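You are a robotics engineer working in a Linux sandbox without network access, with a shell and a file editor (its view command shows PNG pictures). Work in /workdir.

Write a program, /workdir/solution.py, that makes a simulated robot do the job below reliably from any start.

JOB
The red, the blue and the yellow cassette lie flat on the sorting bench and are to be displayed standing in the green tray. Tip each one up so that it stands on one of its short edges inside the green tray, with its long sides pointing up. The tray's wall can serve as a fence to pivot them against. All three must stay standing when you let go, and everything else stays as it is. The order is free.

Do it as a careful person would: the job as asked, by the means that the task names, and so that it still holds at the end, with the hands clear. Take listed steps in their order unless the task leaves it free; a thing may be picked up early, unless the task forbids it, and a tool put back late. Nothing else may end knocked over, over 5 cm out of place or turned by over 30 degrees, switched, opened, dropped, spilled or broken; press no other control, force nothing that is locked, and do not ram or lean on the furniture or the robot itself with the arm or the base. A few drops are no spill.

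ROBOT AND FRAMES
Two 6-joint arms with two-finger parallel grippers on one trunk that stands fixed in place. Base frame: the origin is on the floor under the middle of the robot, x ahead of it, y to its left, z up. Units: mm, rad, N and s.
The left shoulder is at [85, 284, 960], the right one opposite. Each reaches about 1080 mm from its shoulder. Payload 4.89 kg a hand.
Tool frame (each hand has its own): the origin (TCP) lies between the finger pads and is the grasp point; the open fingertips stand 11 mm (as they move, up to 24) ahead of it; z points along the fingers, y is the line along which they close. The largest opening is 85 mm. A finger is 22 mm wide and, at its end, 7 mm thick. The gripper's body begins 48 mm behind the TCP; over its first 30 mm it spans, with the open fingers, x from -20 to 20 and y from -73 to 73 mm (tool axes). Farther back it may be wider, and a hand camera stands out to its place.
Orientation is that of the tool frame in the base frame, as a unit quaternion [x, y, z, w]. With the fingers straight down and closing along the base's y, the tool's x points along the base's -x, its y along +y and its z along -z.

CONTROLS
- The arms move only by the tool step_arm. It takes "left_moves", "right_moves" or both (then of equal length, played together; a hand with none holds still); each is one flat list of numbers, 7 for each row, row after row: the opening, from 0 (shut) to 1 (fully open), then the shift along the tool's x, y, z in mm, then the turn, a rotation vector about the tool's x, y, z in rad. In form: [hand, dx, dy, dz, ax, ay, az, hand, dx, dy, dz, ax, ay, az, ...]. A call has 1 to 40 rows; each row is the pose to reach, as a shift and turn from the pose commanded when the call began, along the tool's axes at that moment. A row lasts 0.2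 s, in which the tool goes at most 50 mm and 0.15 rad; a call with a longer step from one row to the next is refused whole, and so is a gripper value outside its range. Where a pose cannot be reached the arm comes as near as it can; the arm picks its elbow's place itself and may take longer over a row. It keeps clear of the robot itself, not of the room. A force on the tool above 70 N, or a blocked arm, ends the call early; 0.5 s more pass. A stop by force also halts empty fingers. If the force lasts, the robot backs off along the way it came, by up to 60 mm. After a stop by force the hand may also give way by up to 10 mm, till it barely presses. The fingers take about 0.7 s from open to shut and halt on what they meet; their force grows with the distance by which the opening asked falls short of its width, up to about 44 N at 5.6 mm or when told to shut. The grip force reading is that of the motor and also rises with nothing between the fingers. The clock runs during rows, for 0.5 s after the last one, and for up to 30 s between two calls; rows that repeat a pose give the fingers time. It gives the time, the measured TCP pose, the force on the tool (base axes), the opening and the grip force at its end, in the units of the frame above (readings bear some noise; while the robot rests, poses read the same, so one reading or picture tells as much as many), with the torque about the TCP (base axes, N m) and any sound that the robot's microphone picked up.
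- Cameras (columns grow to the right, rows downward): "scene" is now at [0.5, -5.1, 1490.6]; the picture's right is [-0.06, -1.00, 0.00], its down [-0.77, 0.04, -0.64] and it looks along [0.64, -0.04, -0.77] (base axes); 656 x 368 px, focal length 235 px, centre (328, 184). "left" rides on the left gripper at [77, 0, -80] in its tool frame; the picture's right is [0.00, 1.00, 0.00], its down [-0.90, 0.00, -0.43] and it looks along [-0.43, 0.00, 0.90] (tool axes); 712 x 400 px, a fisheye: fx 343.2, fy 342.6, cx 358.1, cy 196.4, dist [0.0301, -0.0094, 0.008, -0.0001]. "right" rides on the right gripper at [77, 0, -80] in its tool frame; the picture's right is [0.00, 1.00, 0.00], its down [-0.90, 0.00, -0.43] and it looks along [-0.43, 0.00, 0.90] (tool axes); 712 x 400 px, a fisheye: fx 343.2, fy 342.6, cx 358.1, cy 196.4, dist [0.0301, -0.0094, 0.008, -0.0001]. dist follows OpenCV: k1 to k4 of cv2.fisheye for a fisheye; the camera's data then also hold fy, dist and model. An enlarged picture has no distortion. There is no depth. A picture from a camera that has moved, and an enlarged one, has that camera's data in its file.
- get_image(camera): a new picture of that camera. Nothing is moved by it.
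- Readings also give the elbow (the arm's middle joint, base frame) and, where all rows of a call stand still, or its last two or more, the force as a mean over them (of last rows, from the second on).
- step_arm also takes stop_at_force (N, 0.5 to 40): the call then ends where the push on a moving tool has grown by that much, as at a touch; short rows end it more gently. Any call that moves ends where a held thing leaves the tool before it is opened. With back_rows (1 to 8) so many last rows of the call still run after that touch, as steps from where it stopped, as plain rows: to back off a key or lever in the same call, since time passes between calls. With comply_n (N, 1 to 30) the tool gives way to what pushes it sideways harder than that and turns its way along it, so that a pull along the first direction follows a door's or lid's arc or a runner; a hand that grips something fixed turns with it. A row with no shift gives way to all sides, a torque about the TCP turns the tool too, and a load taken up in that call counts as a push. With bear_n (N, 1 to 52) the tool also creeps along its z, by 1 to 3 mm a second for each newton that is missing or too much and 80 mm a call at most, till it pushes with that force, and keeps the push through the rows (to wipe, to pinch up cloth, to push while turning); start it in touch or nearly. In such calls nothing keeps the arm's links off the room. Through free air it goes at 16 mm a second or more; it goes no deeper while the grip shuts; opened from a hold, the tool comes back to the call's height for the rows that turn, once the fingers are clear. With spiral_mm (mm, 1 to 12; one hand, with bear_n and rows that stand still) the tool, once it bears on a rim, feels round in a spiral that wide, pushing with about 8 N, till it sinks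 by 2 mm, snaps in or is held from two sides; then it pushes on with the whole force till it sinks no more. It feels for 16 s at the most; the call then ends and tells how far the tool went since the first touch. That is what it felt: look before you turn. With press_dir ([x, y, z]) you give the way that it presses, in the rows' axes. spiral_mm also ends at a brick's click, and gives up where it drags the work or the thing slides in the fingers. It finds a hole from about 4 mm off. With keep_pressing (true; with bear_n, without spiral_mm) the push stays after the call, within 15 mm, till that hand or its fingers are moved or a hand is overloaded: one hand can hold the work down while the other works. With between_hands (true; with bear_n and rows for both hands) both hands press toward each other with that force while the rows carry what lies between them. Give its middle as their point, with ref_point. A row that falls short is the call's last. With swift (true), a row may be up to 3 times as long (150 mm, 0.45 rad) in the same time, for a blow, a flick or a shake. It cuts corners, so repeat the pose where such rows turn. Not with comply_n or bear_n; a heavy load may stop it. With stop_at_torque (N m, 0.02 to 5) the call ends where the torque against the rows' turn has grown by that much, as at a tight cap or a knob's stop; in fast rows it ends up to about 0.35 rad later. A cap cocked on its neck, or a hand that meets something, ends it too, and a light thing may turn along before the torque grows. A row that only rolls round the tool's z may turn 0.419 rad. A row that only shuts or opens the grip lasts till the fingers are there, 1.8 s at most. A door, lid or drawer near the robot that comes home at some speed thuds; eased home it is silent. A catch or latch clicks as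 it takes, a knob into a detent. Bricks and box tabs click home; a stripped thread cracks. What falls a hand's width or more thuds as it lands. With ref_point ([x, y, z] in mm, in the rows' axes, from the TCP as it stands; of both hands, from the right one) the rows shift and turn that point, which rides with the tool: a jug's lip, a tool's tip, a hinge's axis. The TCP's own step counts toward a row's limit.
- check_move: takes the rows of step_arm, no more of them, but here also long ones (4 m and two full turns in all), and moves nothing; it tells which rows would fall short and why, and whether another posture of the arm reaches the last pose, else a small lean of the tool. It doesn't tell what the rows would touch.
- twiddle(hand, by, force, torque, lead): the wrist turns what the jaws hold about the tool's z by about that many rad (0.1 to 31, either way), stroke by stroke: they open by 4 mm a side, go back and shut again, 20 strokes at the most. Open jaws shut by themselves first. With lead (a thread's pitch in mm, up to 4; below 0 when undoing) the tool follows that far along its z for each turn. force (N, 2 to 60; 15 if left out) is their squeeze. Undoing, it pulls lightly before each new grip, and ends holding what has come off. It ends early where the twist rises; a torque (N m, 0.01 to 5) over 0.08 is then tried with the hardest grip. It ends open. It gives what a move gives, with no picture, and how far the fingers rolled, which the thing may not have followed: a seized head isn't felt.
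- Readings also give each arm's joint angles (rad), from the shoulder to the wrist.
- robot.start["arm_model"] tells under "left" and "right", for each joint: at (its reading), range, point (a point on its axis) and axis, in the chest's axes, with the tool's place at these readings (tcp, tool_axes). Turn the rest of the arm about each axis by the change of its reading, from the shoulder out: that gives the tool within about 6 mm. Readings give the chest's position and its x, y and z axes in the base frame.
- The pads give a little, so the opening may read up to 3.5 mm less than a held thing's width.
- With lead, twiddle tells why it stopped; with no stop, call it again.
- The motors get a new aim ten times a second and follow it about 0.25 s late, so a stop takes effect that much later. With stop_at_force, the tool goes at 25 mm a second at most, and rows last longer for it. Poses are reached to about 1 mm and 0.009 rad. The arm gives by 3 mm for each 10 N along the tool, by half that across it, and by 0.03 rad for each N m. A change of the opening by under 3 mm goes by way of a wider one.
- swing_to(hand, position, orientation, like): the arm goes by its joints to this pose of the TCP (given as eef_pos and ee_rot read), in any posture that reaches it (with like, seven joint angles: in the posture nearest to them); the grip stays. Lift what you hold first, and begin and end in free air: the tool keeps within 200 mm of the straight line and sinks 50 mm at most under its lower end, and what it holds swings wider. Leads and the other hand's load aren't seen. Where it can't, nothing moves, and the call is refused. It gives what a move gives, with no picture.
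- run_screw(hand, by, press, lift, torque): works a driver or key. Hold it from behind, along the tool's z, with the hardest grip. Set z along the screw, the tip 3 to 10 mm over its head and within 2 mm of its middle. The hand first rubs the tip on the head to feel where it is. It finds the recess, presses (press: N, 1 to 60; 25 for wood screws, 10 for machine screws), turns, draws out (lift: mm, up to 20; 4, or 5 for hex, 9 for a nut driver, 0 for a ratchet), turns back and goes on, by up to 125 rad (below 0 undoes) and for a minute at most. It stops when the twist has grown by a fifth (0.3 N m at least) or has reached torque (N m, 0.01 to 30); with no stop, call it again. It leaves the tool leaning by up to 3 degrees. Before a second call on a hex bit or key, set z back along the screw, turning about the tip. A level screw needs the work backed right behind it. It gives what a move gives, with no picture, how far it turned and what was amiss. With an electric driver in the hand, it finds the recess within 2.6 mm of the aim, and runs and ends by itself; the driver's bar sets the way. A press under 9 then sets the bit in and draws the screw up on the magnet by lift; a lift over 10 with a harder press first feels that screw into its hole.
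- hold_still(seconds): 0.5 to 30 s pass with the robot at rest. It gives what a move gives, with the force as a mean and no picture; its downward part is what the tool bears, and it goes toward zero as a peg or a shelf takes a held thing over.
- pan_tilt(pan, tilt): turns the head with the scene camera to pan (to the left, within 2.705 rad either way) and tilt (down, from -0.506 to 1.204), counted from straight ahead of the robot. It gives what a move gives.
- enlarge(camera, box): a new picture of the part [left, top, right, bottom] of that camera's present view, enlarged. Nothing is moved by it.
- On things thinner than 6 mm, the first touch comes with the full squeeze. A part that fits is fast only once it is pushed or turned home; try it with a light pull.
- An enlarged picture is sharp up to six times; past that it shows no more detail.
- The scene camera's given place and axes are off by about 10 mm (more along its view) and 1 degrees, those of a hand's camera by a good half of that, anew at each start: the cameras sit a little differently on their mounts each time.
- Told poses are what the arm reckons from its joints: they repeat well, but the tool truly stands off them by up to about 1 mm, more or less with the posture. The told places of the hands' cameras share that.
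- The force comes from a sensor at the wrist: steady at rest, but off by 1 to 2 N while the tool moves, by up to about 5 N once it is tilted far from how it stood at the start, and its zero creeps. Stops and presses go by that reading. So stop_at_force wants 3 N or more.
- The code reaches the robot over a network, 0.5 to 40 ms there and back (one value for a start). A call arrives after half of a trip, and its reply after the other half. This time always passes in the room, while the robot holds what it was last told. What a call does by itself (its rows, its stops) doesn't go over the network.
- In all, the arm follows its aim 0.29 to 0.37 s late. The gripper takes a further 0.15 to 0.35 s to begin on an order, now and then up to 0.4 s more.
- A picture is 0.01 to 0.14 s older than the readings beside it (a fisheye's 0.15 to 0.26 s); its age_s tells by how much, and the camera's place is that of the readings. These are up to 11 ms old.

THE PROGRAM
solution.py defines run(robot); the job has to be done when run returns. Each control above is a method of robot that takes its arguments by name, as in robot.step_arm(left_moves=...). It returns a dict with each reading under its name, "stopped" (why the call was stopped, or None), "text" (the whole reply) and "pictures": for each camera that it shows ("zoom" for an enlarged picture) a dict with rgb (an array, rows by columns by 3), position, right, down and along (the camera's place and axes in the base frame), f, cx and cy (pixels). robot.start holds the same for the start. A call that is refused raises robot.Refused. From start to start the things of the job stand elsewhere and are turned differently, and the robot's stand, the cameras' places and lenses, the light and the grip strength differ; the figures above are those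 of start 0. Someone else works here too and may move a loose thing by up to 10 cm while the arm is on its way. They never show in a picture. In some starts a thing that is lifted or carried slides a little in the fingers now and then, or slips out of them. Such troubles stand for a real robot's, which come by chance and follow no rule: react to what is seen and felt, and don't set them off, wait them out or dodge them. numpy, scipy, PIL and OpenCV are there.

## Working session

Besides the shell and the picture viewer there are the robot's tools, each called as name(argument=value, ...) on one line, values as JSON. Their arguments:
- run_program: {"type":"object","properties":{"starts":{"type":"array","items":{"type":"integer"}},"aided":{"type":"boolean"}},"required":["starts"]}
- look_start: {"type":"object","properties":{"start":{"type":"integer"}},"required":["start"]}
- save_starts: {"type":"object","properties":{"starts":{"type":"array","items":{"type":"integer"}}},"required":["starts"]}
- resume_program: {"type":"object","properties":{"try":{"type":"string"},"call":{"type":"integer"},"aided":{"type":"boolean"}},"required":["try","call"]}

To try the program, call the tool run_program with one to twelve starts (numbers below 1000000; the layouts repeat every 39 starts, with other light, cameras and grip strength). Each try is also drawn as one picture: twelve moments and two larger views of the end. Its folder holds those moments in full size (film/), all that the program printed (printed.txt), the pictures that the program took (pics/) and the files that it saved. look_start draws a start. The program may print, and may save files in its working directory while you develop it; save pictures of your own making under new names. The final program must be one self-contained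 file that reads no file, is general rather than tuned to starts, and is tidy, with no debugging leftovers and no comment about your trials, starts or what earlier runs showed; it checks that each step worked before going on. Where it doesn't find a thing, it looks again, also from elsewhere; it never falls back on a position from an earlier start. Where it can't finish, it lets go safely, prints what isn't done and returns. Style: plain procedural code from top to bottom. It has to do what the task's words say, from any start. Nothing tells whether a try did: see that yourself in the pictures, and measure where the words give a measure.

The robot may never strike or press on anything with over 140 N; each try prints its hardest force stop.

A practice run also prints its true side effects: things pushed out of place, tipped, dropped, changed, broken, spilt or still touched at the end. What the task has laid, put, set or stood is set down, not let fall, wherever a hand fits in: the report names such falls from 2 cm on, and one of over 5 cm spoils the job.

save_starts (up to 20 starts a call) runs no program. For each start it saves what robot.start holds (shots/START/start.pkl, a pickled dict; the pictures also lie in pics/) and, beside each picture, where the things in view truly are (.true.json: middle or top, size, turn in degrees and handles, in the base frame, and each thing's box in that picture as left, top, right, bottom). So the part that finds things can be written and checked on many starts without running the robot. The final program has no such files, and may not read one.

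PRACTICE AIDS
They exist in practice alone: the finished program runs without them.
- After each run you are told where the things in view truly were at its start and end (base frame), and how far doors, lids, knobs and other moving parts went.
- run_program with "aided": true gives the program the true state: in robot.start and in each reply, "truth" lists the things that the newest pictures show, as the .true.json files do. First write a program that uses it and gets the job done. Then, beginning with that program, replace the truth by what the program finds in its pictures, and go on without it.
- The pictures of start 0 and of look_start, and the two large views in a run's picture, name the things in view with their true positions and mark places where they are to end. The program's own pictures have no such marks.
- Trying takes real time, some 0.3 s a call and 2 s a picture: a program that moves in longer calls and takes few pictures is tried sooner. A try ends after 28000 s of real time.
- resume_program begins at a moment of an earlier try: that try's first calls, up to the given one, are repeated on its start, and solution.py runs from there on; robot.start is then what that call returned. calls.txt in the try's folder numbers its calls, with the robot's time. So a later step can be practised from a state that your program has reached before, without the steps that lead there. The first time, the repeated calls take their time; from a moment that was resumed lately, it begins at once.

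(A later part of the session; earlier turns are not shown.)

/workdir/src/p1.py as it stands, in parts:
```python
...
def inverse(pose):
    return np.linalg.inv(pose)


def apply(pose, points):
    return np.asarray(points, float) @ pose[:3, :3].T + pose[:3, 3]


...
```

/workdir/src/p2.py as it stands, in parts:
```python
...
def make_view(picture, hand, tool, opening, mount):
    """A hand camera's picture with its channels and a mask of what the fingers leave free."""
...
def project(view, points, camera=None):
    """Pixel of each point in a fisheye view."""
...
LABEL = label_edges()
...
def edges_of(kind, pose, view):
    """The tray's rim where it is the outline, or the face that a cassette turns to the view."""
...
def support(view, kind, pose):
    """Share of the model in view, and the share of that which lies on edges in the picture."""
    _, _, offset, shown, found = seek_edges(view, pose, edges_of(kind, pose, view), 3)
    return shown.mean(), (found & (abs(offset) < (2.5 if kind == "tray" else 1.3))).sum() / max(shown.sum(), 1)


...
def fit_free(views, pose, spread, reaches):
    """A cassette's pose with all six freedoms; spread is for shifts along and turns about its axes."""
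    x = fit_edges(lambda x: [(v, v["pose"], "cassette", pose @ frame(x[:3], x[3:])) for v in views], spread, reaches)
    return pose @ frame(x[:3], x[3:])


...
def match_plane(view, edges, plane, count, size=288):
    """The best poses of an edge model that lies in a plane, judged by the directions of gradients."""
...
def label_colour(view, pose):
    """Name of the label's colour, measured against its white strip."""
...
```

run_program(starts=[0,20,21,4], aided=true)

```text
start 0: the program ran to its end; ended at 155 s after 84 calls; force stops 0; side effects: none; picture: runs/008_start0/film.png
truly, at the start (base frame, mm): cassette middle [729.0, 489.0, 806.0], turned -68.0 degrees; sell tray top [701.0, 20.0, 804.0], turned -75.0 degrees; cassette middle [757.0, -252.0, 806.0], turned -153.0 degrees; cassette middle [903.0, 26.0, 806.0], turned -83.0 degrees; tray middle [701.0, 20.0, 825.0], turned -75.0 degrees; hinged disc case lid middle [934.0, 430.0, 809.0], turned to -0.0 degrees (shut 0.0, open 120.0); hinged disc case middle [935.0, 430.0, 804.0], turned -90.0 degrees; battery tester contact slider middle [937.0, -275.0, 837.0], slid to 0.0 (shut 0.0, open 13.0); battery middle [900.0, -390.0, 825.0], turned -33.0 degrees; battery middle [900.0, -426.0, 825.0], turned -56.0 degrees
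truly, at the end (base frame, mm): cassette middle [729.0, 489.0, 806.0], turned -68.0 degrees; sell tray top [701.0, 20.0, 804.0], turned -75.0 degrees; cassette middle [746.0, 69.0, 854.0], turned 46.0 degrees; cassette middle [903.0, 26.0, 806.0], turned -83.0 degrees
truly, parts that move: hinged disc case lid turns from 0 (shut) to 120 (open) degrees: -0 at the start, -0 to -0 on the way, -0 at the end; battery tester contact slider slides from 0 (shut) to 13 (open) mm: 0 at the start, 0 to 0 on the way, 0 at the end; disc cleaner crank turns from 0 (shut) to 360 (open) degrees: 0 at the start, 0 to 0 on the way, 0 at the end; disc cleaner lid turns from 0 (shut) to 100 (open) degrees: -0 at the start, -0 to -0 on the way, -0 at the end; cassette rewinder lid turns from 0 (shut) to 100 (open) degrees: -0 at the start, -0 to -0 on the way, -0 at the end; cassette rewinder crank turns from 0 (shut) to 360 (open) degrees: 0 at the start, 0 to 0 on the way, 0 at the end; music box lid turns from 0 (shut) to 100 (open) degrees: -0 at the start, -0 to -0 on the way, -0 at the end; music box crank turns from 0 (shut) to 360 (open) degrees: 0 at the start, 0 to 0 on the way, 0 at the end
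ht 0 -> 64.0
[68] pick  blue right <730.4,-264.5,822.3 yaw27 xz45.0 zz-0.71> -> <10.6,-0.0,32.4 yaw180 xz-45.0 zz-0.71>
[71] look #29 right <730.2,65.2,954.8 yaw-166 xz-44.9 zz-0.71> [('c', [729.0, 489.0, 806.0], -68.0, 0), ('c', [745.0, 69.0, 925.0], 12.0, 90), ('c', [903.0, 26.0, 806.0], -83.0, 0), ('t', [701.0, 20.0, 825.0], -75.0, 0)]
[71] find_near  blue <745.0,69.2,924.4 yaw-50 xz89.8 zz0.00> -> <744.9,71.1,923.8 yaw-141 xz89.6 zz-0.01>
[71] held_pose   blue <10.6,-0.0,32.4 yaw180 xz-45.0 zz-0.71> -> <10.8,0.0,33.0 yaw180 xz-45.4 zz-0.70>
[71] check_tray   (<731.9,489.3,806.0 yaw-69 xz0.0 zz1.00>,<745.4,69.2,923.8 yaw-136 xz89.6 zz-0.01>) -> True
[74]   stop t=132.7 stopped in row 12 (right hand): the force on the tool changed by as much as was asked; the commanded pose now lies on the row's line, as far along as the tool got [730.7, 65.2, 883.8] [0.0, 0.5, -0.3] 64.0
[75] look #30 right <730.7,65.2,883.8 yaw-166 xz-44.8 zz-0.71> [('c', [729.0, 489.0, 806.0], -68.0, 0), ('c', [746.0, 69.0, 854.0], 14.0, 90), ('c', [903.0, 26.0, 806.0], -83.0, 0), ('t', [701.0, 20.0, 825.0], -75.0, 0)]
[75] find_near  blue <745.8,69.2,852.8 yaw-140 xz89.7 zz-0.00> -> <745.5,70.9,852.9 yaw-109 xz89.8 zz-0.00>
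[75] held_pose   blue <10.8,0.0,33.0 yaw180 xz-45.4 zz-0.70> -> <10.6,0.0,33.0 yaw180 xz-45.3 zz-0.70>
[75] stand  blue right <10.6,-0.0,32.4 yaw180 xz-45.0 zz-0.71> -> True
[76] set_grip  right 85.0 -> 85.0
[78] look #31 right <713.6,61.0,946.3 yaw-165 xz-44.8 zz-0.71> [('c', [729.0, 489.0, 806.0], -68.0, 0), ('c', [746.0, 69.0, 854.0], 46.0, 90), ('c', [903.0, 26.0, 806.0], -83.0, 0), ('t', [701.0, 20.0, 825.0], -75.0, 0)]
[78] find_near  blue <745.9,69.2,852.9 yaw-121 xz89.8 zz-0.00> -> <745.6,71.2,852.6 yaw-138 xz89.6 zz-0.01>
[78] plan_grasp  red -> (left,<721.0,517.2,822.3 yaw-69 xz45.0 zz-0.71>,30.0)
[81] look #32 left <714.9,534.0,884.7 yaw-69 xz45.2 zz-0.70> [('c', [729.0, 489.0, 806.0], -68.0, 0), ('c', [746.0, 69.0, 854.0], 46.0, 90), ('c', [903.0, 26.0, 806.0], -83.0, 0)]
[81] find_near  red <731.9,489.3,806.0 yaw-69 xz0.0 zz1.00> -> None
[83] look #33 left <714.8,533.2,1014.7 yaw-69 xz45.1 zz-0.71> [('c', [729.0, 489.0, 806.0], -68.0, 0), ('c', [746.0, 69.0, 854.0], 46.0, 90), ('c', [903.0, 26.0, 806.0], -83.0, 0)]
[83] find_near  red <731.9,489.3,806.0 yaw-69 xz0.0 zz1.00> -> None
[83] approach  left red <721.0,517.2,822.3 yaw-69 xz45.0 zz-0.71> -> None
[83] pick  red left <721.0,517.2,822.3 yaw-69 xz45.0 zz-0.71> -> None
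Not done: ['red', 'yellow']

start 20: the program ran to its end; ended at 270 s after 132 calls; force stops 0; side effects: none; picture: runs/008_start20/film.png
truly, at the start (base frame, mm): cassette middle [683.0, 364.0, 806.0], turned -140.0 degrees; sell tray top [767.0, -34.0, 804.0], turned 85.0 degrees; cassette middle [697.0, -260.0, 806.0], turned -179.0 degrees; cassette middle [1097.0, -201.0, 806.0], turned -75.0 degrees; tray middle [767.0, -34.0, 825.0], turned 85.0 degrees; battery tester contact slider middle [937.0, -325.0, 837.0], slid to 0.0 (shut 0.0, open 13.0); battery middle [900.0, -440.0, 825.0], turned -33.0 degrees; battery middle [900.0, -476.0, 825.0], turned -56.0 degrees; battery middle [900.0, -512.0, 825.0], turned -47.0 degrees; battery middle [940.0, -440.0, 825.0], turned -71.0 degrees
truly, at the end (base frame, mm): cassette middle [683.0, 364.0, 806.0], turned -140.0 degrees; sell tray top [767.0, -34.0, 804.0], turned 85.0 degrees; cassette middle [763.0, -71.0, 854.0], turned 173.0 degrees; cassette middle [824.0, -4.0, 854.0], turned 173.0 degrees
truly, parts that move: battery tester contact slider slides from 0 (shut) to 13 (open) mm: 0 at the start, 0 to 0 on the way, 0 at the end; disc cleaner lid turns from 0 (shut) to 100 (open) degrees: -0 at the start, -0 to -0 on the way, -0 at the end; disc cleaner crank turns from 0 (shut) to 360 (open) degrees: 0 at the start, 0 to 0 on the way, 0 at the end; hinged disc case lid turns from 0 (shut) to 120 (open) degrees: -0 at the start, -0 to -0 on the way, -0 at the end; cassette rewinder lid turns from 0 (shut) to 100 (open) degrees: -0 at the start, -0 to -0 on the way, -0 at the end; cassette rewinder crank turns from 0 (shut) to 360 (open) degrees: 0 at the start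, 0 to 0 on the way, 0 at the end; mantel clock winding key turns from 0 (shut) to 360 (open) degrees: 0 at the start, 0 to 0 on the way, 0 at the end; music box lid turns from 0 (shut) to 100 (open) degrees: -0 at the start, -0 to -0 on the way, -0 at the end
[114] approach  left red <705.5,382.2,822.3 yaw-139 xz45.0 zz-0.71> -> None
[114] pick  red left <705.5,382.2,822.3 yaw-139 xz45.0 zz-0.71> -> None
[114] plan_grasp  blue -> (right,<725.9,-261.2,822.3 yaw-179 xz45.0 zz-0.71>,30.0)
[117] look #39 right <742.6,-260.3,885.0 yaw-180 xz45.0 zz-0.71> [('c', [683.0, 364.0, 806.0], -140.0, 0), ('c', [697.0, -260.0, 806.0], -179.0, 0), ('c', [824.0, -4.0, 854.0], -155.0, 90), ('t', [767.0, -34.0, 825.0], 85.0, 0)]
[117] find_near  blue <696.0,-261.6,806.0 yaw-179 xz0.0 zz1.00> -> <698.9,-260.6,805.0 yaw-179 xz0.5 zz1.00>
[117] approach  right blue <725.9,-261.2,822.3 yaw-179 xz45.0 zz-0.71> -> <728.9,-260.3,822.3 yaw-179 xz45.0 zz-0.71>
[121] set_grip  right 0 -> 64.0
[122] pick  blue right <725.9,-261.2,822.3 yaw-179 xz45.0 zz-0.71> -> <9.9,0.0,32.6 yaw0 xz44.9 zz-0.71>
[124] look #40 right <748.3,-70.3,954.3 yaw175 xz-45.0 zz-0.71> [('c', [683.0, 364.0, 806.0], -140.0, 0), ('c', [765.0, -71.0, 922.0], -133.0, 90), ('c', [824.0, -4.0, 854.0], -155.0, 90), ('t', [767.0, -34.0, 825.0], 85.0, 0)]
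[124] find_near  blue <764.3,-71.8,924.3 yaw-130 xz-89.8 zz0.00> -> <764.8,-72.0,922.9 yaw-30 xz-89.5 zz-0.01>
[124] held_pose   blue <9.9,0.0,32.6 yaw0 xz44.9 zz-0.71> -> <10.5,-0.0,34.0 yaw0 xz45.5 zz-0.70>
[124] check_tray   (<824.3,-4.1,854.7 yaw-23 xz-89.6 zz-0.00>,<764.8,-71.8,922.9 yaw-22 xz-89.5 zz-0.01>) -> True
[127]   stop t=261.5 stopped in row 10 (right hand): the force on the tool changed by as much as was asked; the commanded pose now lies on the row's line, as far along as the tool got [747.4, -70.4, 886.1] [-1.8, 1.6, -0.9] 64.0
[128] look #41 right <747.4,-70.4,886.1 yaw175 xz-44.7 zz-0.71> [('c', [683.0, 364.0, 806.0], -140.0, 0), ('c', [763.0, -71.0, 854.0], -159.0, 90), ('c', [824.0, -4.0, 854.0], -166.0, 90), ('t', [767.0, -34.0, 825.0], 85.0, 0)]
[128] find_near  blue <763.8,-71.8,854.6 yaw-24 xz-89.7 zz-0.00> -> <763.8,-72.2,854.8 yaw-20 xz-89.2 zz-0.01>
[128] held_pose   blue <10.5,-0.0,34.0 yaw0 xz45.5 zz-0.70> -> <10.3,-0.0,33.9 yaw0 xz46.1 zz-0.69>
[128] stand  blue right <9.9,0.0,32.6 yaw0 xz44.9 zz-0.71> -> True
[129] set_grip  right 85.0 -> 85.2
[131] look #42 right <730.1,-68.5,948.9 yaw175 xz-44.7 zz-0.71> [('c', [683.0, 364.0, 806.0], -140.0, 0), ('c', [763.0, -71.0, 854.0], 173.0, 90), ('c', [824.0, -4.0, 854.0], 173.0, 90), ('t', [767.0, -34.0, 825.0], 85.0, 0)]
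[131] find_near  blue <763.9,-71.8,854.8 yaw-11 xz-89.2 zz-0.01> -> <763.7,-72.4,854.1 yaw-21 xz-89.9 zz-0.00>
Not done: ['red']

start 21: the program ran to its end; ended at 222 s after 104 calls; force stops 0; side effects: none; picture: runs/008_start21/film.png
truly, at the start (base frame, mm): cassette middle [934.0, 289.0, 806.0], turned 111.0 degrees; sell tray top [715.0, 204.0, 804.0], turned -82.0 degrees; cassette middle [561.0, -21.0, 806.0], turned 9.0 degrees; cassette middle [877.0, -163.0, 806.0], turned -148.0 degrees; battery middle [573.0, -205.0, 825.0], turned -78.0 degrees; battery middle [547.0, -231.0, 825.0], turned -101.0 degrees; battery middle [601.0, -233.0, 825.0], turned -116.0 degrees; battery middle [522.0, -256.0, 825.0], turned -92.0 degrees; battery middle [576.0, -259.0, 825.0], turned -104.0 degrees; battery tester contact slider middle [680.0, -150.0, 837.0], slid to 0.0 (shut 0.0, open 13.0); battery middle [550.0, -284.0, 825.0], turned -68.0 degrees; tray middle [715.0, 204.0, 825.0], turned -82.0 degrees; battery tester middle [721.0, -141.0, 825.0], turned -135.0 degrees; sponge middle [502.0, -346.0, 816.0]; candlestick middle [679.0, -382.0, 877.0], turned -135.0 degrees; china owl middle [792.0, -311.0, 854.0], turned -135.0 degrees
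truly, at the end (base frame, mm): cassette middle [935.0, 290.0, 806.0], turned 113.0 degrees; sell tray top [715.0, 204.0, 804.0], turned -82.0 degrees; cassette middle [561.0, -21.0, 806.0], turned 9.0 degrees; cassette middle [764.0, 247.0, 854.0], turned -124.0 degrees; sponge middle [502.0, -346.0, 816.0]; candlestick middle [679.0, -382.0, 877.0], turned -135.0 degrees; battery middle [550.0, -284.0, 825.0], turned -68.0 degrees; battery middle [522.0, -256.0, 825.0], turned -92.0 degrees; book middle [795.0, -510.0, 866.0], turned -42.0 degrees; battery middle [576.0, -259.0, 825.0], turned -104.0 degrees; book middle [790.0, -513.0, 842.0], turned -47.0 degrees; battery middle [547.0, -231.0, 825.0], turned -101.0 degrees; battery middle [601.0, -233.0, 825.0], turned -116.0 degrees; book middle [796.0, -511.0, 815.0], turned -45.0 degrees; battery middle [573.0, -205.0, 825.0], turned -78.0 degrees
truly, parts that move: battery tester contact slider slides from 0 (shut) to 13 (open) mm: 0 at the start, 0 to 0 on the way, 0 at the end; cassette rewinder lid turns from 0 (shut) to 100 (open) degrees: -0 at the start, -0 to -0 on the way, -0 at the end; cassette rewinder crank turns from 0 (shut) to 360 (open) degrees: 0 at the start, 0 to 0 on the way, 0 at the end; mantel clock winding key turns from 0 (shut) to 360 (open) degrees: 0 at the start, 0 to 0 on the way, 0 at the end; music box crank turns from 0 (shut) to 360 (open) degrees: 0 at the start, 0 to 0 on the way, 0 at the end; music box lid turns from 0 (shut) to 100 (open) degrees: -0 at the start, -0 to -0 on the way, -0 at the end; mantel clock second hand turns from 0 (shut) to 360 (open) degrees: 0 at the start, 0 to 0 on the way, 0 at the end; hinged disc case lid turns from 0 (shut) to 120 (open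) degrees: -0 at the start, -0 to -0 on the way, -0 at the end
,32.9 yaw0 xz45.2 zz-0.71>
[89] look #31 left <745.9,244.8,953.5 yaw-172 xz-44.7 zz-0.71> [('c', [935.0, 290.0, 806.0], 113.0, 0), ('c', [561.0, -21.0, 806.0], 9.0, 0), ('c', [763.0, 247.0, 919.0], -150.0, 89), ('t', [715.0, 204.0, 825.0], -82.0, 0)]
[89] find_near  yellow <762.1,246.9,923.3 yaw-107 xz-89.7 zz0.00> -> <759.0,246.6,922.6 yaw-11 xz-89.4 zz-0.01>
[89] held_pose   yellow <9.6,-0.0,32.9 yaw0 xz45.2 zz-0.71> -> <12.3,0.0,31.2 yaw0 xz45.8 zz-0.70>
[89] check_tray   (<559.3,-21.2,806.0 yaw8 xz0.0 zz1.00>,<759.0,246.5,922.6 yaw-16 xz-89.4 zz-0.01>) -> True
[92]   stop t=188.7 stopped in row 8 (left hand): the force on the tool changed by as much as was asked; the commanded pose now lies on the row's line, as far along as the tool got [749.4, 245.1, 888.4] [-1.2, 0.5, -0.7] 63.9
[93] look #32 left <749.4,245.1,888.4 yaw-172 xz-44.5 zz-0.71> [('c', [935.0, 290.0, 806.0], 113.0, 0), ('c', [561.0, -21.0, 806.0], 9.0, 0), ('c', [766.0, 247.0, 854.0], -163.0, 89), ('t', [715.0, 204.0, 825.0], -82.0, 0)]
[93] find_near  yellow <762.4,246.8,857.5 yaw-20 xz-89.6 zz-0.01> -> <762.7,246.7,853.3 yaw-178 xz-89.5 zz0.01>
[93] held_pose   yellow <12.3,0.0,31.2 yaw0 xz45.8 zz-0.70> -> <15.1,-0.0,34.5 yaw0 xz45.0 zz-0.71>
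[93] stand  yellow left <9.6,-0.0,32.9 yaw0 xz45.2 zz-0.71> -> True
[94] set_grip  left 85.0 -> 85.2
[96] look #33 left <732.3,242.6,951.1 yaw-172 xz-43.9 zz-0.72> [('c', [935.0, 290.0, 806.0], 113.0, 0), ('c', [561.0, -21.0, 806.0], 9.0, 0), ('c', [764.0, 247.0, 854.0], -124.0, 90), ('t', [715.0, 204.0, 825.0], -82.0, 0)]
[96] find_near  yellow <762.7,246.8,853.3 yaw-150 xz-89.5 zz0.01> -> <761.3,246.7,852.6 yaw40 xz-89.6 zz-0.01>
[96] plan_grasp  blue -> (right,<529.7,-25.6,822.3 yaw8 xz45.0 zz-0.71>,30.0)
[100] look #34 right <512.2,-27.9,886.9 yaw8 xz45.2 zz-0.70> [('c', [935.0, 290.0, 806.0], 113.0, 0), ('c', [561.0, -21.0, 806.0], 9.0, 0), ('c', [764.0, 247.0, 854.0], -124.0, 90), ('t', [715.0, 204.0, 825.0], -82.0, 0)]
[100] find_near  blue <559.3,-21.2,806.0 yaw8 xz0.0 zz1.00> -> None
[102] look #35 right <511.6,-27.9,1016.9 yaw8 xz45.1 zz-0.71> [('c', [935.0, 290.0, 806.0], 113.0, 0), ('c', [561.0, -21.0, 806.0], 9.0, 0), ('c', [764.0, 247.0, 854.0], -124.0, 90), ('t', [715.0, 204.0, 825.0], -82.0, 0)]
[102] find_near  blue <559.3,-21.2,806.0 yaw8 xz0.0 zz1.00> -> None
[102] approach  right blue <529.7,-25.6,822.3 yaw8 xz45.0 zz-0.71> -> None
[102] pick  blue right <529.7,-25.6,822.3 yaw8 xz45.0 zz-0.71> -> None
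Not done: ['red', 'blue']

start 4: the program ran to its end; ended at 253 s after 123 calls; force stops 0; side effects: none; picture: runs/008_start4/film.png
truly, at the start (base frame, mm): cassette middle [757.0, 188.0, 806.0], turned -132.0 degrees; sell tray top [735.0, -28.0, 804.0], turned 9.0 degrees; cassette middle [777.0, -397.0, 806.0], turned 111.0 degrees; cassette middle [1073.0, -217.0, 806.0], turned -121.0 degrees; tray middle [735.0, -28.0, 825.0], turned 9.0 degrees
truly, at the end (base frame, mm): cassette middle [781.0, 16.0, 854.0], turned -170.0 degrees; sell tray top [735.0, -28.0, 804.0], turned 9.0 degrees; cassette middle [741.0, -63.0, 854.0], turned 8.0 degrees; cassette middle [972.0, -119.0, 806.0], turned -121.0 degrees
truly, parts that move: disc cleaner lid turns from 0 (shut) to 100 (open) degrees: -0 at the start, -0 to -0 on the way, -0 at the end; disc cleaner crank turns from 0 (shut) to 360 (open) degrees: 0 at the start, 0 to 0 on the way, 0 at the end; hinged disc case lid turns from 0 (shut) to 120 (open) degrees: -0 at the start, -0 to -0 on the way, -0 at the end; cassette rewinder lid turns from 0 (shut) to 100 (open) degrees: -0 at the start, -0 to -0 on the way, -0 at the end; cassette rewinder crank turns from 0 (shut) to 360 (open) degrees: 0 at the start, 0 to 0 on the way, 0 at the end; music box lid turns from 0 (shut) to 100 (open) degrees: -0 at the start, -0 to -0 on the way, -0 at the end; battery tester contact slider slides from 0 (shut) to 13 (open) mm: 0 at the start, 0 to 0 on the way, 0 at the end; music box crank turns from 0 (shut) to 360 (open) degrees: 0 at the start, 0 to 0 on the way, 0 at the end
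5.3,-368.6,805.3 yaw113 xz0.2 zz1.00>
[106] approach  right blue <735.4,-395.4,822.3 yaw113 xz45.0 zz-0.71> -> <737.0,-396.2,822.3 yaw113 xz45.0 zz-0.71>
[110] set_grip  right 0 -> 64.0
[111] pick  blue right <735.4,-395.4,822.3 yaw113 xz45.0 zz-0.71> -> <10.0,-0.0,32.3 yaw0 xz44.9 zz-0.71>
[113] look #37 right <723.8,-65.6,954.0 yaw-171 xz-45.0 zz-0.71> [('c', [781.0, 16.0, 854.0], -131.0, 90), ('c', [743.0, -63.0, 925.0], 6.0, 95), ('c', [972.0, -119.0, 806.0], -121.0, 0), ('t', [735.0, -28.0, 825.0], 9.0, 0)]
[113] find_near  blue <739.4,-63.3,924.1 yaw-90 xz-89.7 zz0.00> -> <741.1,-62.4,924.0 yaw7 xz-84.2 zz-0.10>
[113] held_pose   blue <10.0,-0.0,32.3 yaw0 xz44.9 zz-0.71> -> <8.8,0.0,33.7 yaw0 xz50.8 zz-0.63>
[113] check_tray   (<781.7,15.9,858.0 yaw6 xz-88.9 zz-0.02>,<741.2,-63.1,924.0 yaw6 xz-84.1 zz-0.10>) -> True
[115] look #38 right <724.7,-64.5,955.0 yaw-171 xz-38.8 zz-0.78> [('c', [781.0, 16.0, 854.0], -131.0, 90), ('c', [741.0, -62.0, 924.0], -175.0, 89), ('c', [972.0, -119.0, 806.0], -121.0, 0), ('t', [735.0, -28.0, 825.0], 9.0, 0)]
[115] find_near  blue <738.8,-62.2,923.2 yaw164 xz-89.6 zz0.01> -> <738.7,-61.3,923.2 yaw117 xz-89.7 zz0.00>
[115] held_pose   blue <8.8,0.0,33.7 yaw0 xz50.8 zz-0.63> -> <8.8,0.0,33.8 yaw0 xz51.1 zz-0.63>
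[115] check_tray   (<781.7,15.9,858.0 yaw6 xz-88.9 zz-0.02>,<738.8,-62.2,923.2 yaw125 xz-89.8 zz0.00>) -> True
[118]   stop t=244.1 stopped in row 12 (right hand): the force on the tool changed by as much as was asked; the commanded pose now lies on the row's line, as far along as the tool got [725.2, -65.5, 885.2] [-0.1, 2.5, 0.0] 64.0
[119] look #39 right <725.2,-65.5,885.2 yaw-171 xz-38.8 zz-0.78> [('c', [781.0, 16.0, 854.0], 137.0, 90), ('c', [741.0, -63.0, 854.0], -172.0, 89), ('c', [972.0, -119.0, 806.0], -121.0, 0), ('t', [735.0, -28.0, 825.0], 9.0, 0)]
[119] find_near  blue <739.4,-63.3,853.4 yaw153 xz-89.9 zz0.00> -> <739.4,-62.3,853.5 yaw57 xz-89.7 zz-0.00>
[119] held_pose   blue <8.8,0.0,33.8 yaw0 xz51.1 zz-0.63> -> <8.5,0.0,33.8 yaw0 xz51.4 zz-0.62>
[119] stand  blue right <10.0,-0.0,32.3 yaw0 xz44.9 zz-0.71> -> True
[120] set_grip  right 85.0 -> 85.3
[122] look #40 right <709.5,-67.4,949.6 yaw-171 xz-38.8 zz-0.78> [('c', [781.0, 16.0, 854.0], -170.0, 90), ('c', [741.0, -63.0, 854.0], 8.0, 90), ('c', [972.0, -119.0, 806.0], -121.0, 0), ('t', [735.0, -28.0, 825.0], 9.0, 0)]
[122] find_near  blue <739.6,-63.2,853.5 yaw30 xz-89.8 zz-0.00> -> <739.4,-62.3,853.2 yaw53 xz-89.8 zz-0.00>
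Not done: ['yellow']
```

```bash
cd /workdir && cat > lg.py <<'EOF'
import pickle,sys,time,json
from types import SimpleNamespace
exec(''.join(open(f'src/p{i}.py').read() for i in (1,2,3,4)))
np.set_printoptions(precision=1,suppress=True,linewidth=200)
def load(run):
    L=pickle.load(open(f'runs/{run}/log.pkl','rb'))
    L['job']=SimpleNamespace(**L['jobs'][0]) if L['jobs'] else None
    if L['job']: L['job'].field=L['job'].field.astype(np.float32)
    return L
def view(L,i,mount=None):
    v=L['views'][i]
    m=inverse(v['told'])@v['pose'] if mount is None else mount
    return make_view(v,v['hand'],v['tool'],v['opening'],m)
def draw(v,poses,kind='cassette',label=''):
    im=v['rgb'][:,:,::-1].copy(); im[v['free']==0]//=2
    for p in poses:
        for u in project(v,apply(p,edges_of(kind,p,v)[:,:3])): cv2.circle(im,(int(round(u[0])),int(round(u[1]))),1,(0,255,0),-1)
    cv2.putText(im,label,(5,20),0,.6,(0,255,255),2)
    return im
def sheet(ims,out='v/a.png',cols=2):
    while len(ims)%cols: ims.append(ims[0]*0)
    cv2.imwrite(out,np.vstack([np.hstack(ims[i:i+cols]) for i in range(0,len(ims),cols)]))
EOF
grep -h -B1 "find_near.*None" runs/008_start*/printed.txt | cut -c1-150; grep -h -e survey -e tight runs/008_start*/printed.txt
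cat > t11.py <<'EOF'
from lg import *
ims=[]
for run,i,c in (('008_start0',32,'red'),('008_start0',33,'red'),('008_start21',34,'blue'),('008_start21',35,'blue'),('008_start0',26,'yellow'),('008_start20',37,'red')):
    L=load(run); v=view(L,i); e=L['job'].cassettes[c]
    ps=[]
    for guess in [e]+match_plane(v,LABEL,e,3,144):
        pose = fit_free([v], guess, (5, 5, 5, 0.04, 0.04, 0.1), (10, 7, 5, 3, 2, 2))
        print(run,i,guess[:3,3],pose[:3,3],np.round(support(v,'cassette',pose),2).tolist(),label_colour(v,pose)); ps.append(pose)
    ims.append(draw(v,ps[:1],label=f'{run} {i}'))
sheet(ims)
EOF
python3 t11.py
```

```text
[59] look #26 right <910.7,-23.6,882.2 yaw97 xz44.8 zz-0.71> [('c', [729.0, 489.0, 806.0], -68.0, 0), ('c', [757.0, -252.0, 806.0], -153.0, 0), ('c', 
[59] find_near  yellow <903.9,24.6,806.0 yaw-84 xz0.0 zz1.00> -> None
[61] look #27 right <902.6,-27.5,1012.7 yaw97 xz44.6 zz-0.71> [('c', [729.0, 489.0, 806.0], -68.0, 0), ('c', [757.0, -252.0, 806.0], -153.0, 0), ('c',
[61] find_near  yellow <903.9,24.6,806.0 yaw-84 xz0.0 zz1.00> -> None
--
[81] look #32 left <714.9,534.0,884.7 yaw-69 xz45.2 zz-0.70> [('c', [729.0, 489.0, 806.0], -68.0, 0), ('c', [746.0, 69.0, 854.0], 46.0, 90), ('c', [90
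[81] find_near  red <731.9,489.3,806.0 yaw-69 xz0.0 zz1.00> -> None
[83] look #33 left <714.8,533.2,1014.7 yaw-69 xz45.1 zz-0.71> [('c', [729.0, 489.0, 806.0], -68.0, 0), ('c', [746.0, 69.0, 854.0], 46.0, 90), ('c', [9
[83] find_near  red <731.9,489.3,806.0 yaw-69 xz0.0 zz1.00> -> None
--
[73] look #28 right <988.1,-130.1,899.4 yaw25 xz25.2 zz-0.90> [('c', [683.0, 364.0, 806.0], -140.0, 0), ('c', [697.0, -260.0, 806.0], -179.0, 0), ('c'
[73] find_near  yellow <995.4,-126.8,806.0 yaw-75 xz0.0 zz1.00> -> None
--
[112] look #37 left <718.3,392.9,884.7 yaw-140 xz45.2 zz-0.70> [('c', [683.0, 364.0, 806.0], -140.0, 0), ('c', [697.0, -260.0, 806.0], -179.0, 0), ('c
[112] find_near  red <682.7,362.7,806.0 yaw-139 xz0.0 zz1.00> -> None
[114] look #38 left <718.8,393.3,1015.5 yaw-139 xz45.0 zz-0.71> [('c', [683.0, 364.0, 806.0], -140.0, 0), ('c', [697.0, -260.0, 806.0], -179.0, 0), ('
[114] find_near  red <682.7,362.7,806.0 yaw-139 xz0.0 zz1.00> -> None
--
[68] look #27 right <867.0,-135.4,898.4 yaw-29 xz25.2 zz-0.91> [('c', [934.0, 289.0, 806.0], 111.0, 0), ('c', [561.0, -21.0, 806.0], 9.0, 0), ('c', [8
[68] find_near  yellow <873.9,-139.4,806.0 yaw-89 xz0.0 zz1.00> -> None
--
[100] look #34 right <512.2,-27.9,886.9 yaw8 xz45.2 zz-0.70> [('c', [935.0, 290.0, 806.0], 113.0, 0), ('c', [561.0, -21.0, 806.0], 9.0, 0), ('c', [764
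[100] find_near  blue <559.3,-21.2,806.0 yaw8 xz0.0 zz1.00> -> None
[102] look #35 right <511.6,-27.9,1016.9 yaw8 xz45.1 zz-0.71> [('c', [935.0, 290.0, 806.0], 113.0, 0), ('c', [561.0, -21.0, 806.0], 9.0, 0), ('c', [76
[102] find_near  blue <559.3,-21.2,806.0 yaw8 xz0.0 zz1.00> -> None
--
[69] look #27 right <952.5,-114.4,905.4 yaw-11 xz34.5 zz-0.82> [('c', [757.0, 188.0, 806.0], -132.0, 0), ('c', [777.0, -397.0, 806.0], 111.0, 0), ('c'
[69] find_near  yellow <971.3,-118.2,806.0 yaw-121 xz0.0 zz1.00> -> None
[71] look #28 right <952.0,-114.5,1035.7 yaw-11 xz34.3 zz-0.83> [('c', [757.0, 188.0, 806.0], -132.0, 0), ('c', [777.0, -397.0, 806.0], 111.0, 0), ('c
[71] find_near  yellow <971.3,-118.2,806.0 yaw-121 xz0.0 zz1.00> -> None
--
[92] look #33 right <792.1,-440.6,884.2 yaw111 xz45.0 zz-0.71> [('c', [781.0, 16.0, 854.0], -131.0, 90), ('c', [777.0, -397.0, 806.0], 111.0, 0), ('c'
[92] find_near  blue <775.4,-395.7,806.0 yaw111 xz0.0 zz1.00> -> None
survey True {'yellow': '<903.9,24.6,806.0 yaw-84 xz0.0 zz1.00>', 'blue': '<757.2,-251.0,806.0 yaw-153 xz0.0 zz1.00>', 'red': '<731.9,489.3,806.0 yaw-69 xz0.0 zz1.00>'} <702.0,21.0,825.0 yaw105 xz0.0 zz1.00> [array([-4.3,  7.6, -7.1]), array([-0.1, -1. , -1. ])]
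   tight path 0.0 <714.7,-272.5,885.0 yaw27 xz45.0 zz-0.71> top 1013.0
survey True {'blue': '<696.0,-261.6,806.0 yaw-179 xz0.0 zz1.00>', 'yellow': '<1096.6,-202.5,806.0 yaw-75 xz0.0 zz1.00>', 'red': '<682.7,362.7,806.0 yaw-139 xz0.0 zz1.00>'} <766.8,-35.4,825.0 yaw85 xz0.0 zz1.00> [array([-0.7,  7.4,  3.2]), array([-3.8, -0.4,  2.8])]
survey True {'yellow': '<873.9,-164.4,806.0 yaw-149 xz0.0 zz1.00>', 'blue': '<559.3,-21.2,806.0 yaw8 xz0.0 zz1.00>', 'red': '<934.6,288.8,806.0 yaw111 xz0.0 zz1.00>'} <714.0,203.8,825.0 yaw98 xz0.0 zz1.00> [array([-0.1,  1.6, -8.7]), array([ 6.6,  3.9, -4.1])]
survey True {'red': '<757.8,191.3,806.0 yaw-132 xz0.0 zz1.00>', 'yellow': '<1071.3,-218.2,806.0 yaw-121 xz0.0 zz1.00>', 'blue': '<775.4,-395.7,806.0 yaw111 xz0.0 zz1.00>'} <733.7,-27.2,825.0 yaw9 xz0.0 zz1.00> [array([ 5.8,  0.9, -7.1]), array([ 1.7, -0.4,  3.4])]
008_start0 32 [731.9 489.3 806. ] [730.  492.8 810. ] [1.0, 0.27] yellow
008_start0 32 [731.  491.6 806. ] [729.5 492.9 810.4] [1.0, 0.31] yellow
008_start0 32 [908.4 456.  806. ] [911.2 456.3 805.3] [1.0, 0.34] red
008_start0 32 [746.4 452.  806. ] [746.3 448.4 801.7] [1.0, 0.3] red
008_start0 33 [731.9 489.3 806. ] [731.4 491.7 819.7] [1.0, 0.24] red
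008_start0 33 [910.3 451.4 806. ] [913.4 454.2 805.7] [1.0, 0.34] blue
008_start0 33 [734.2 490.2 806. ] [731.3 491.7 819.2] [1.0, 0.25] red
008_start0 33 [927.2 428.5 806. ] [925.8 425.9 804.5] [1.0, 0.2] blue
008_start21 34 [559.3 -21.2 806. ] [556.  -22.4 816.2] [1.0, 0.36] blue
008_start21 34 [ 698.9 -144.6  806. ] [ 698.5 -141.1  808.9] [1.0, 0.38] yellow
008_start21 34 [559.3 -21.2 806. ] [556.  -22.4 816.2] [1.0, 0.36] blue
008_start21 34 [ 674.  -112.9  806. ] [ 671.6 -115.3  805.3] [1.0, 0.23] blue
008_start21 35 [559.3 -21.2 806. ] [557.9 -21.4 820. ] [1.0, 0.28] blue
008_start21 35 [ 698.5 -142.2  806. ] [ 697.7 -139.7  809.6] [1.0, 0.4] yellow
008_start21 35 [ 722.8 -118.4  806. ] [ 722.6 -119.5  804.5] [1.0, 0.4] yellow
008_start21 35 [ 671.9 -115.8  806. ] [ 671.4 -114.3  804.3] [1.0, 0.24] blue
008_start0 26 [903.9  24.6 806. ] [903.5  24.6 811.6] [1.0, 0.45] blue
008_start0 26 [903.6  27.1 806. ] [903.5  24.8 810.8] [1.0, 0.43] blue
008_start0 26 [972.7 128.  806. ] [967.1 125.8 809.5] [1.0, 0.26] red
008_start0 26 [970.7 168.1 806. ] [967.9 168.5 805. ] [1.0, 0.23] blue
008_start20 37 [682.7 362.7 806. ] [685.1 366.7 809.4] [1.0, 0.46] red
008_start20 37 [684.6 364.3 806. ] [685.4 366.8 811.2] [1.0, 0.46] red
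008_start20 37 [709.1 335.8 806. ] [710.7 337.7 809.9] [1.0, 0.19] red
008_start20 37 [643.6 408.2 806. ] [643.5 408.3 806. ] [0.85, 0.15] yellow
```

View /workdir/v/a.png

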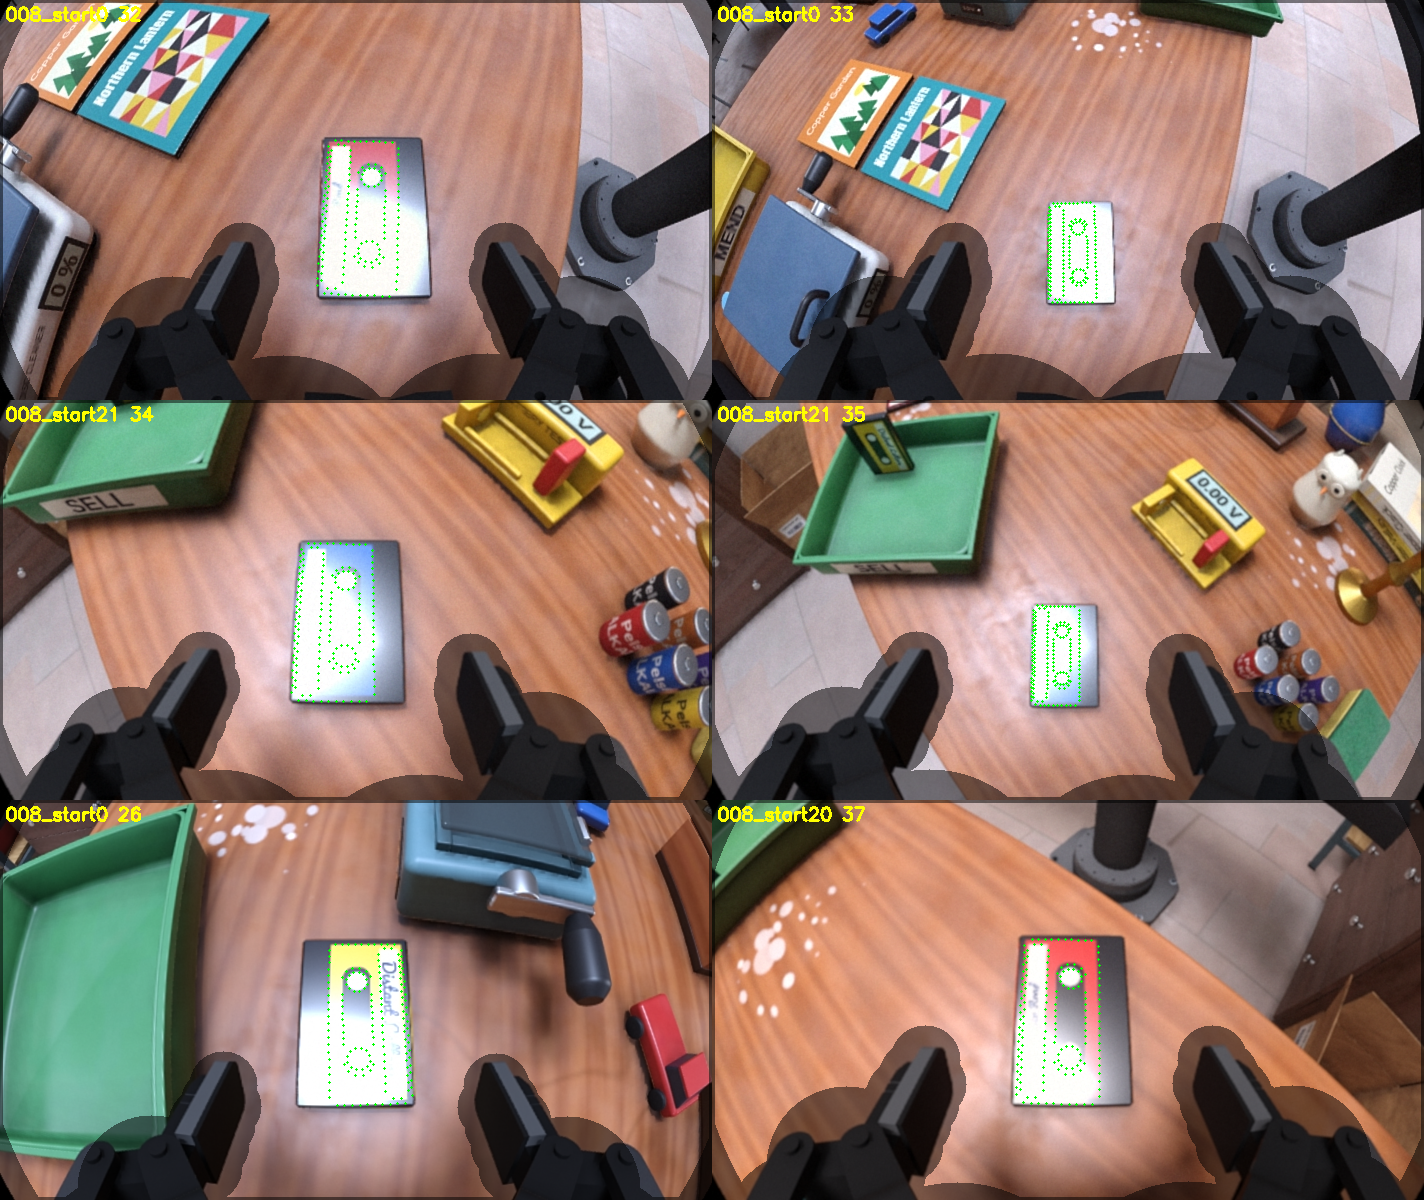

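```bash
cd /workdir && cut -c1-260 runs/008_start21/printed.txt | sed -n 1,32p | sed 's/stopped in row.*got//'; echo; cut -c1-260 runs/008_start20/printed.txt | sed -n 1,34p | sed 's/stopped in row.*got//'
```

```text
survey True {'yellow': '<873.9,-164.4,806.0 yaw-149 xz0.0 zz1.00>', 'blue': '<559.3,-21.2,806.0 yaw8 xz0.0 zz1.00>', 'red': '<934.6,288.8,806.0 yaw111 xz0.0 zz1.00>'} <714.0,203.8,825.0 yaw98 xz0.0 zz1.00> [array([-0.1,  1.6, -8.7]), array([ 6.6,  3.9, -4.1])]
[57] plan_grasp  red -> (left,<923.7,316.7,822.3 yaw-69 xz45.0 zz-0.71>,23.4)
[57] plan_grasp  yellow -> (right,<855.7,-176.2,821.8 yaw37 xz50.0 zz-0.64>,-5.7)
[57] plan_grasp  blue -> (right,<529.7,-25.6,822.3 yaw8 xz45.0 zz-0.71>,24.0)
[57] plan_slide  yellow -> (right,70,arr(9, 4, 4),<873.9,-139.4,806.0 yaw-89 xz0.0 zz1.00>)
[61] look #26 right <873.6,-156.4,899.4 yaw-89 xz25.0 zz-0.91> [('c', [934.0, 289.0, 806.0], 111.0, 0), ('c', [561.0, -21.0, 806.0], 9.0, 0), ('c', [877.0, -163.0, 806.0], -148.0, 0)]
[61] find_near  yellow <873.9,-164.4,806.0 yaw-149 xz0.0 zz1.00> -> <876.3,-165.0,806.7 yaw-149 xz0.1 zz1.00>
[61] approach  right yellow <874.0,-167.4,831.5 yaw-89 xz25.0 zz-0.91> -> <876.4,-168.0,831.5 yaw-89 xz25.0 zz-0.91>
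[63]   stop t=122.9  [876.4, -168.5, 830.8] [1.4, 0.0, 1.3] 70.5
[68] look #27 right <867.0,-135.4,898.4 yaw-29 xz25.2 zz-0.91> [('c', [934.0, 289.0, 806.0], 111.0, 0), ('c', [561.0, -21.0, 806.0], 9.0, 0), ('c', [873.0, -137.0, 806.0], -91.0, 0)]
[68] find_near  yellow <873.9,-139.4,806.0 yaw-89 xz0.0 zz1.00> -> None
[70] look #28 right <866.9,-135.7,1028.6 yaw-29 xz25.2 zz-0.91> [('c', [934.0, 289.0, 806.0], 111.0, 0), ('c', [561.0, -21.0, 806.0], 9.0, 0), ('c', [873.0, -137.0, 806.0], -91.0, 0)]
[70] find_near  yellow <873.9,-139.4,806.0 yaw-89 xz0.0 zz1.00> -> <874.2,-139.0,814.6 yaw-93 xz-1.0 zz1.00>
[70] plan_grasp  red -> (left,<923.7,316.7,822.3 yaw-69 xz45.0 zz-0.71>,23.4)
[70] plan_grasp  yellow -> (left,<875.7,-109.3,831.5 yaw-93 xz44.0 zz-0.72>,23.4)
[70] plan_grasp  blue -> (right,<529.7,-25.6,822.3 yaw8 xz45.0 zz-0.71>,24.0)
[74] look #29 left <917.3,333.4,884.9 yaw-69 xz45.0 zz-0.71> [('c', [934.0, 289.0, 806.0], 111.0, 0), ('c', [561.0, -21.0, 806.0], 9.0, 0), ('c', [873.0, -137.0, 806.0], -91.0, 0), ('t', [715.0, 204.0, 825.0], -82.0, 0)]
[74] find_near  red <934.6,288.8,806.0 yaw111 xz0.0 zz1.00> -> <932.5,293.2,813.0 yaw113 xz0.2 zz1.00>
[74] approach  left red <923.7,316.7,822.3 yaw-69 xz45.0 zz-0.71> -> <920.6,320.7,829.5 yaw-67 xz44.8 zz-0.71>
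[78] set_grip  left 0 -> 63.9
[79]   stop t=158.6 stopped in row 6 (left hand): the held thing left the tool; the commanded pose is now the measured one [921.2, 321.1, 914.6] [-0.5, 0.0, -0.3] 0.0
[79] pick  red left <923.7,316.7,822.3 yaw-69 xz45.0 zz-0.71> -> <9.7,0.0,33.1 yaw180 xz-44.8 zz-0.71>
[79] stand  red left <9.7,0.0,33.1 yaw180 xz-44.8 zz-0.71> -> False
[80] set_grip  left 85.0 -> 85.2
[80] plan_grasp  yellow -> (left,<875.7,-109.3,831.5 yaw-93 xz44.0 zz-0.72>,23.4)
[80] plan_grasp  blue -> (right,<529.7,-25.6,822.3 yaw8 xz45.0 zz-0.71>,24.0)
[82] look #30 left <877.0,-92.1,893.7 yaw-93 xz44.2 zz-0.72> [('c', [935.0, 290.0, 806.0], 113.0, 0), ('c', [561.0, -21.0, 806.0], 9.0, 0), ('c', [873.0, -137.0, 806.0], -91.0, 0)]
[82] find_near  yellow <874.2,-139.0,814.6 yaw-93 xz-1.0 zz1.00> -> <873.7,-136.4,807.5 yaw-92 xz-0.6 zz1.00>
[82] approach  left yellow <875.7,-109.3,831.5 yaw-93 xz44.0 zz-0.72> -> <874.5,-106.5,822.3 yaw-92 xz45.0 zz-0.71>
[86] set_grip  left 0 -> 63.9
[87] pick  yellow left <875.7,-109.3,831.5 yaw-93 xz44.0 zz-0.72> -> <9.6,-0.0,32.9 yaw0 xz45.2 zz-0.71>
[89] look #31 left <745.9,244.8,953.5 yaw-172 xz-44.7 zz-0.71> [('c', [935.0, 290.0, 806.0], 113.0, 0), ('c', [561.0, -21.0, 806.0], 9.0, 0), ('c', [763.0, 247.0, 919.0], -150.0, 89), ('t', [715.0, 204.0, 825.0], -82.0, 0)]

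survey True {'blue': '<696.0,-261.6,806.0 yaw-179 xz0.0 zz1.00>', 'yellow': '<1096.6,-202.5,806.0 yaw-75 xz0.0 zz1.00>', 'red': '<682.7,362.7,806.0 yaw-139 xz0.0 zz1.00>'} <766.8,-35.4,825.0 yaw85 xz0.0 zz1.00> [array([-0.7,  7.4,  3.2]), array([-3.8, -0.4,  2
[57] plan_grasp  red -> (left,<705.5,382.2,822.3 yaw-139 xz45.0 zz-0.71>,23.4)
[57] plan_grasp  yellow -> (right,<1089.6,-182.0,821.8 yaw-63 xz50.0 zz-0.64>,-131.7)
[57] plan_grasp  blue -> (right,<725.9,-261.2,822.3 yaw-179 xz45.0 zz-0.71>,23.4)
[57] plan_slide  yellow -> (right,20,arr(9, 4, 4),<996.6,-127.5,806.0 yaw-75 xz0.0 zz1.00>)
[61] look #26 right <1058.9,-198.6,899.9 yaw-15 xz45.4 zz-0.70> [('c', [683.0, 364.0, 806.0], -140.0, 0), ('c', [697.0, -260.0, 806.0], -179.0, 0), ('c', [1097.0, -201.0, 806.0], -75.0, 0)]
[61] find_near  yellow <1096.6,-202.5,806.0 yaw-75 xz0.0 zz1.00> -> <1096.6,-201.3,807.1 yaw-75 xz-0.3 zz1.00>
[61] approach  right yellow <1075.9,-203.2,837.0 yaw-15 xz45.0 zz-0.71> -> <1075.9,-202.0,837.0 yaw-15 xz45.0 zz-0.71>
[63]   stop t=118.5  [1075.7, -202.3, 836.1] [-0.9, 1.2, -0.2] 20.4
[69] look #27 right <958.5,-123.5,900.9 yaw-15 xz44.4 zz-0.71> [('c', [683.0, 364.0, 806.0], -140.0, 0), ('c', [697.0, -260.0, 806.0], -179.0, 0), ('c', [996.0, -127.0, 806.0], -75.0, 0), ('t', [767.0, -34.0, 825.0], 85.0, 0)]
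[69] find_near  yellow <996.6,-127.5,806.0 yaw-75 xz0.0 zz1.00> -> <995.4,-126.8,805.8 yaw-75 xz-0.3 zz1.00>
[69] plan_grasp  red -> (left,<705.5,382.2,822.3 yaw-139 xz45.0 zz-0.71>,23.4)
[69] plan_grasp  yellow -> (left,<983.9,-90.0,821.8 yaw-63 xz50.0 zz-0.64>,-29.9)
[69] plan_grasp  blue -> (right,<725.9,-261.2,822.3 yaw-179 xz45.0 zz-0.71>,23.4)
[69] plan_slide  yellow -> (right,70,arr(9, 4, 4),<995.4,-151.8,806.0 yaw-45 xz0.0 zz1.00>)
[73] look #28 right <988.1,-130.1,899.4 yaw25 xz25.2 zz-0.90> [('c', [683.0, 364.0, 806.0], -140.0, 0), ('c', [697.0, -260.0, 806.0], -179.0, 0), ('c', [996.0, -127.0, 806.0], -75.0, 0), ('t', [767.0, -34.0, 825.0], 85.0, 0)]
[73] find_near  yellow <995.4,-126.8,806.0 yaw-75 xz0.0 zz1.00> -> None
[75] look #29 right <987.9,-130.3,1029.1 yaw26 xz25.2 zz-0.91> [('c', [683.0, 364.0, 806.0], -140.0, 0), ('c', [697.0, -260.0, 806.0], -179.0, 0), ('c', [996.0, -127.0, 806.0], -75.0, 0), ('t', [767.0, -34.0, 825.0], 85.0, 0)]
[75] find_near  yellow <995.4,-126.8,806.0 yaw-75 xz0.0 zz1.00> -> <996.2,-125.3,813.3 yaw-76 xz-0.2 zz1.00>
[75] approach  right yellow <998.2,-125.5,831.5 yaw25 xz25.0 zz-0.91> -> <998.9,-124.2,838.8 yaw24 xz25.3 zz-0.90>
[81] look #30 right <988.5,-128.0,905.0 yaw24 xz25.3 zz-0.90> [('c', [683.0, 364.0, 806.0], -140.0, 0), ('c', [697.0, -260.0, 806.0], -179.0, 0), ('c', [996.0, -127.0, 806.0], -75.0, 0), ('t', [767.0, -34.0, 825.0], 85.0, 0)]
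[81] find_near  yellow <996.2,-125.3,813.3 yaw-76 xz-0.2 zz1.00> -> <995.8,-125.6,811.6 yaw-76 xz-0.3 zz1.00>
[81] plan_grasp  red -> (left,<705.5,382.2,822.3 yaw-139 xz45.0 zz-0.71>,23.4)
[81] plan_grasp  yellow -> (left,<985.0,-88.5,821.8 yaw-64 xz50.0 zz-0.64>,-31.6)
[81] plan_grasp  blue -> (right,<725.9,-261.2,822.3 yaw-179 xz45.0 zz-0.71>,23.4)
[81] plan_slide  yellow -> (right,70,arr(9, 4, 4),<995.8,-150.6,806.0 yaw-46 xz0.0 zz1.00>)
[83] look #31 right <989.5,-128.9,898.8 yaw24 xz25.2 zz-0.90> [('c', [683.0, 364.0, 806.0], -140.0, 0), ('c', [697.0, -260.0, 806.0], -179.0, 0), ('c', [996.0, -127.0, 806.0], -75.0, 0), ('t', [767.0, -34.0, 825.0], 85.0, 0)]
[83] find_near  yellow <995.8,-125.6,806.0 yaw-76 xz0.0 zz1.00> -> <995.8,-127.8,806.2 yaw-75 xz-0.4 zz1.00>
[83] approach  right yellow <998.6,-124.3,831.5 yaw24 xz25.0 zz-0.91> -> <998.6,-126.5,831.5 yaw25 xz25.0 zz-0.91>
[85]   stop t=168.8  [998.8, -126.1, 830.4] [-0.7, 0.0, 0.3] 70.3
[90] look #32 right <991.2,-157.7,897.6 yaw54 xz25.0 zz-0.91> [('c', [683.0, 364.0, 806.0], -140.0, 0), ('c', [697.0, -260.0, 806.0], -179.0, 0), ('c', [995.0, -150.0, 806.0], -46.0, 0), ('t', [767.0, -34.0, 825.0], 85.0, 0)]
[90] find_near  yellow <995.8,-150.6,806.0 yaw-46 xz0.0 zz1.00> -> <995.1,-152.0,805.9 yaw-46 xz-0.2 zz1.00>
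[90] plan_grasp  red -> (left,<705.5,382.2,822.3 yaw-139 xz45.0 zz-0.71>,23.4)
[90] plan_grasp  yellow -> (right,<975.7,-131.7,822.7 yaw-46 xz40.0 zz-0.77>,17.5)
```

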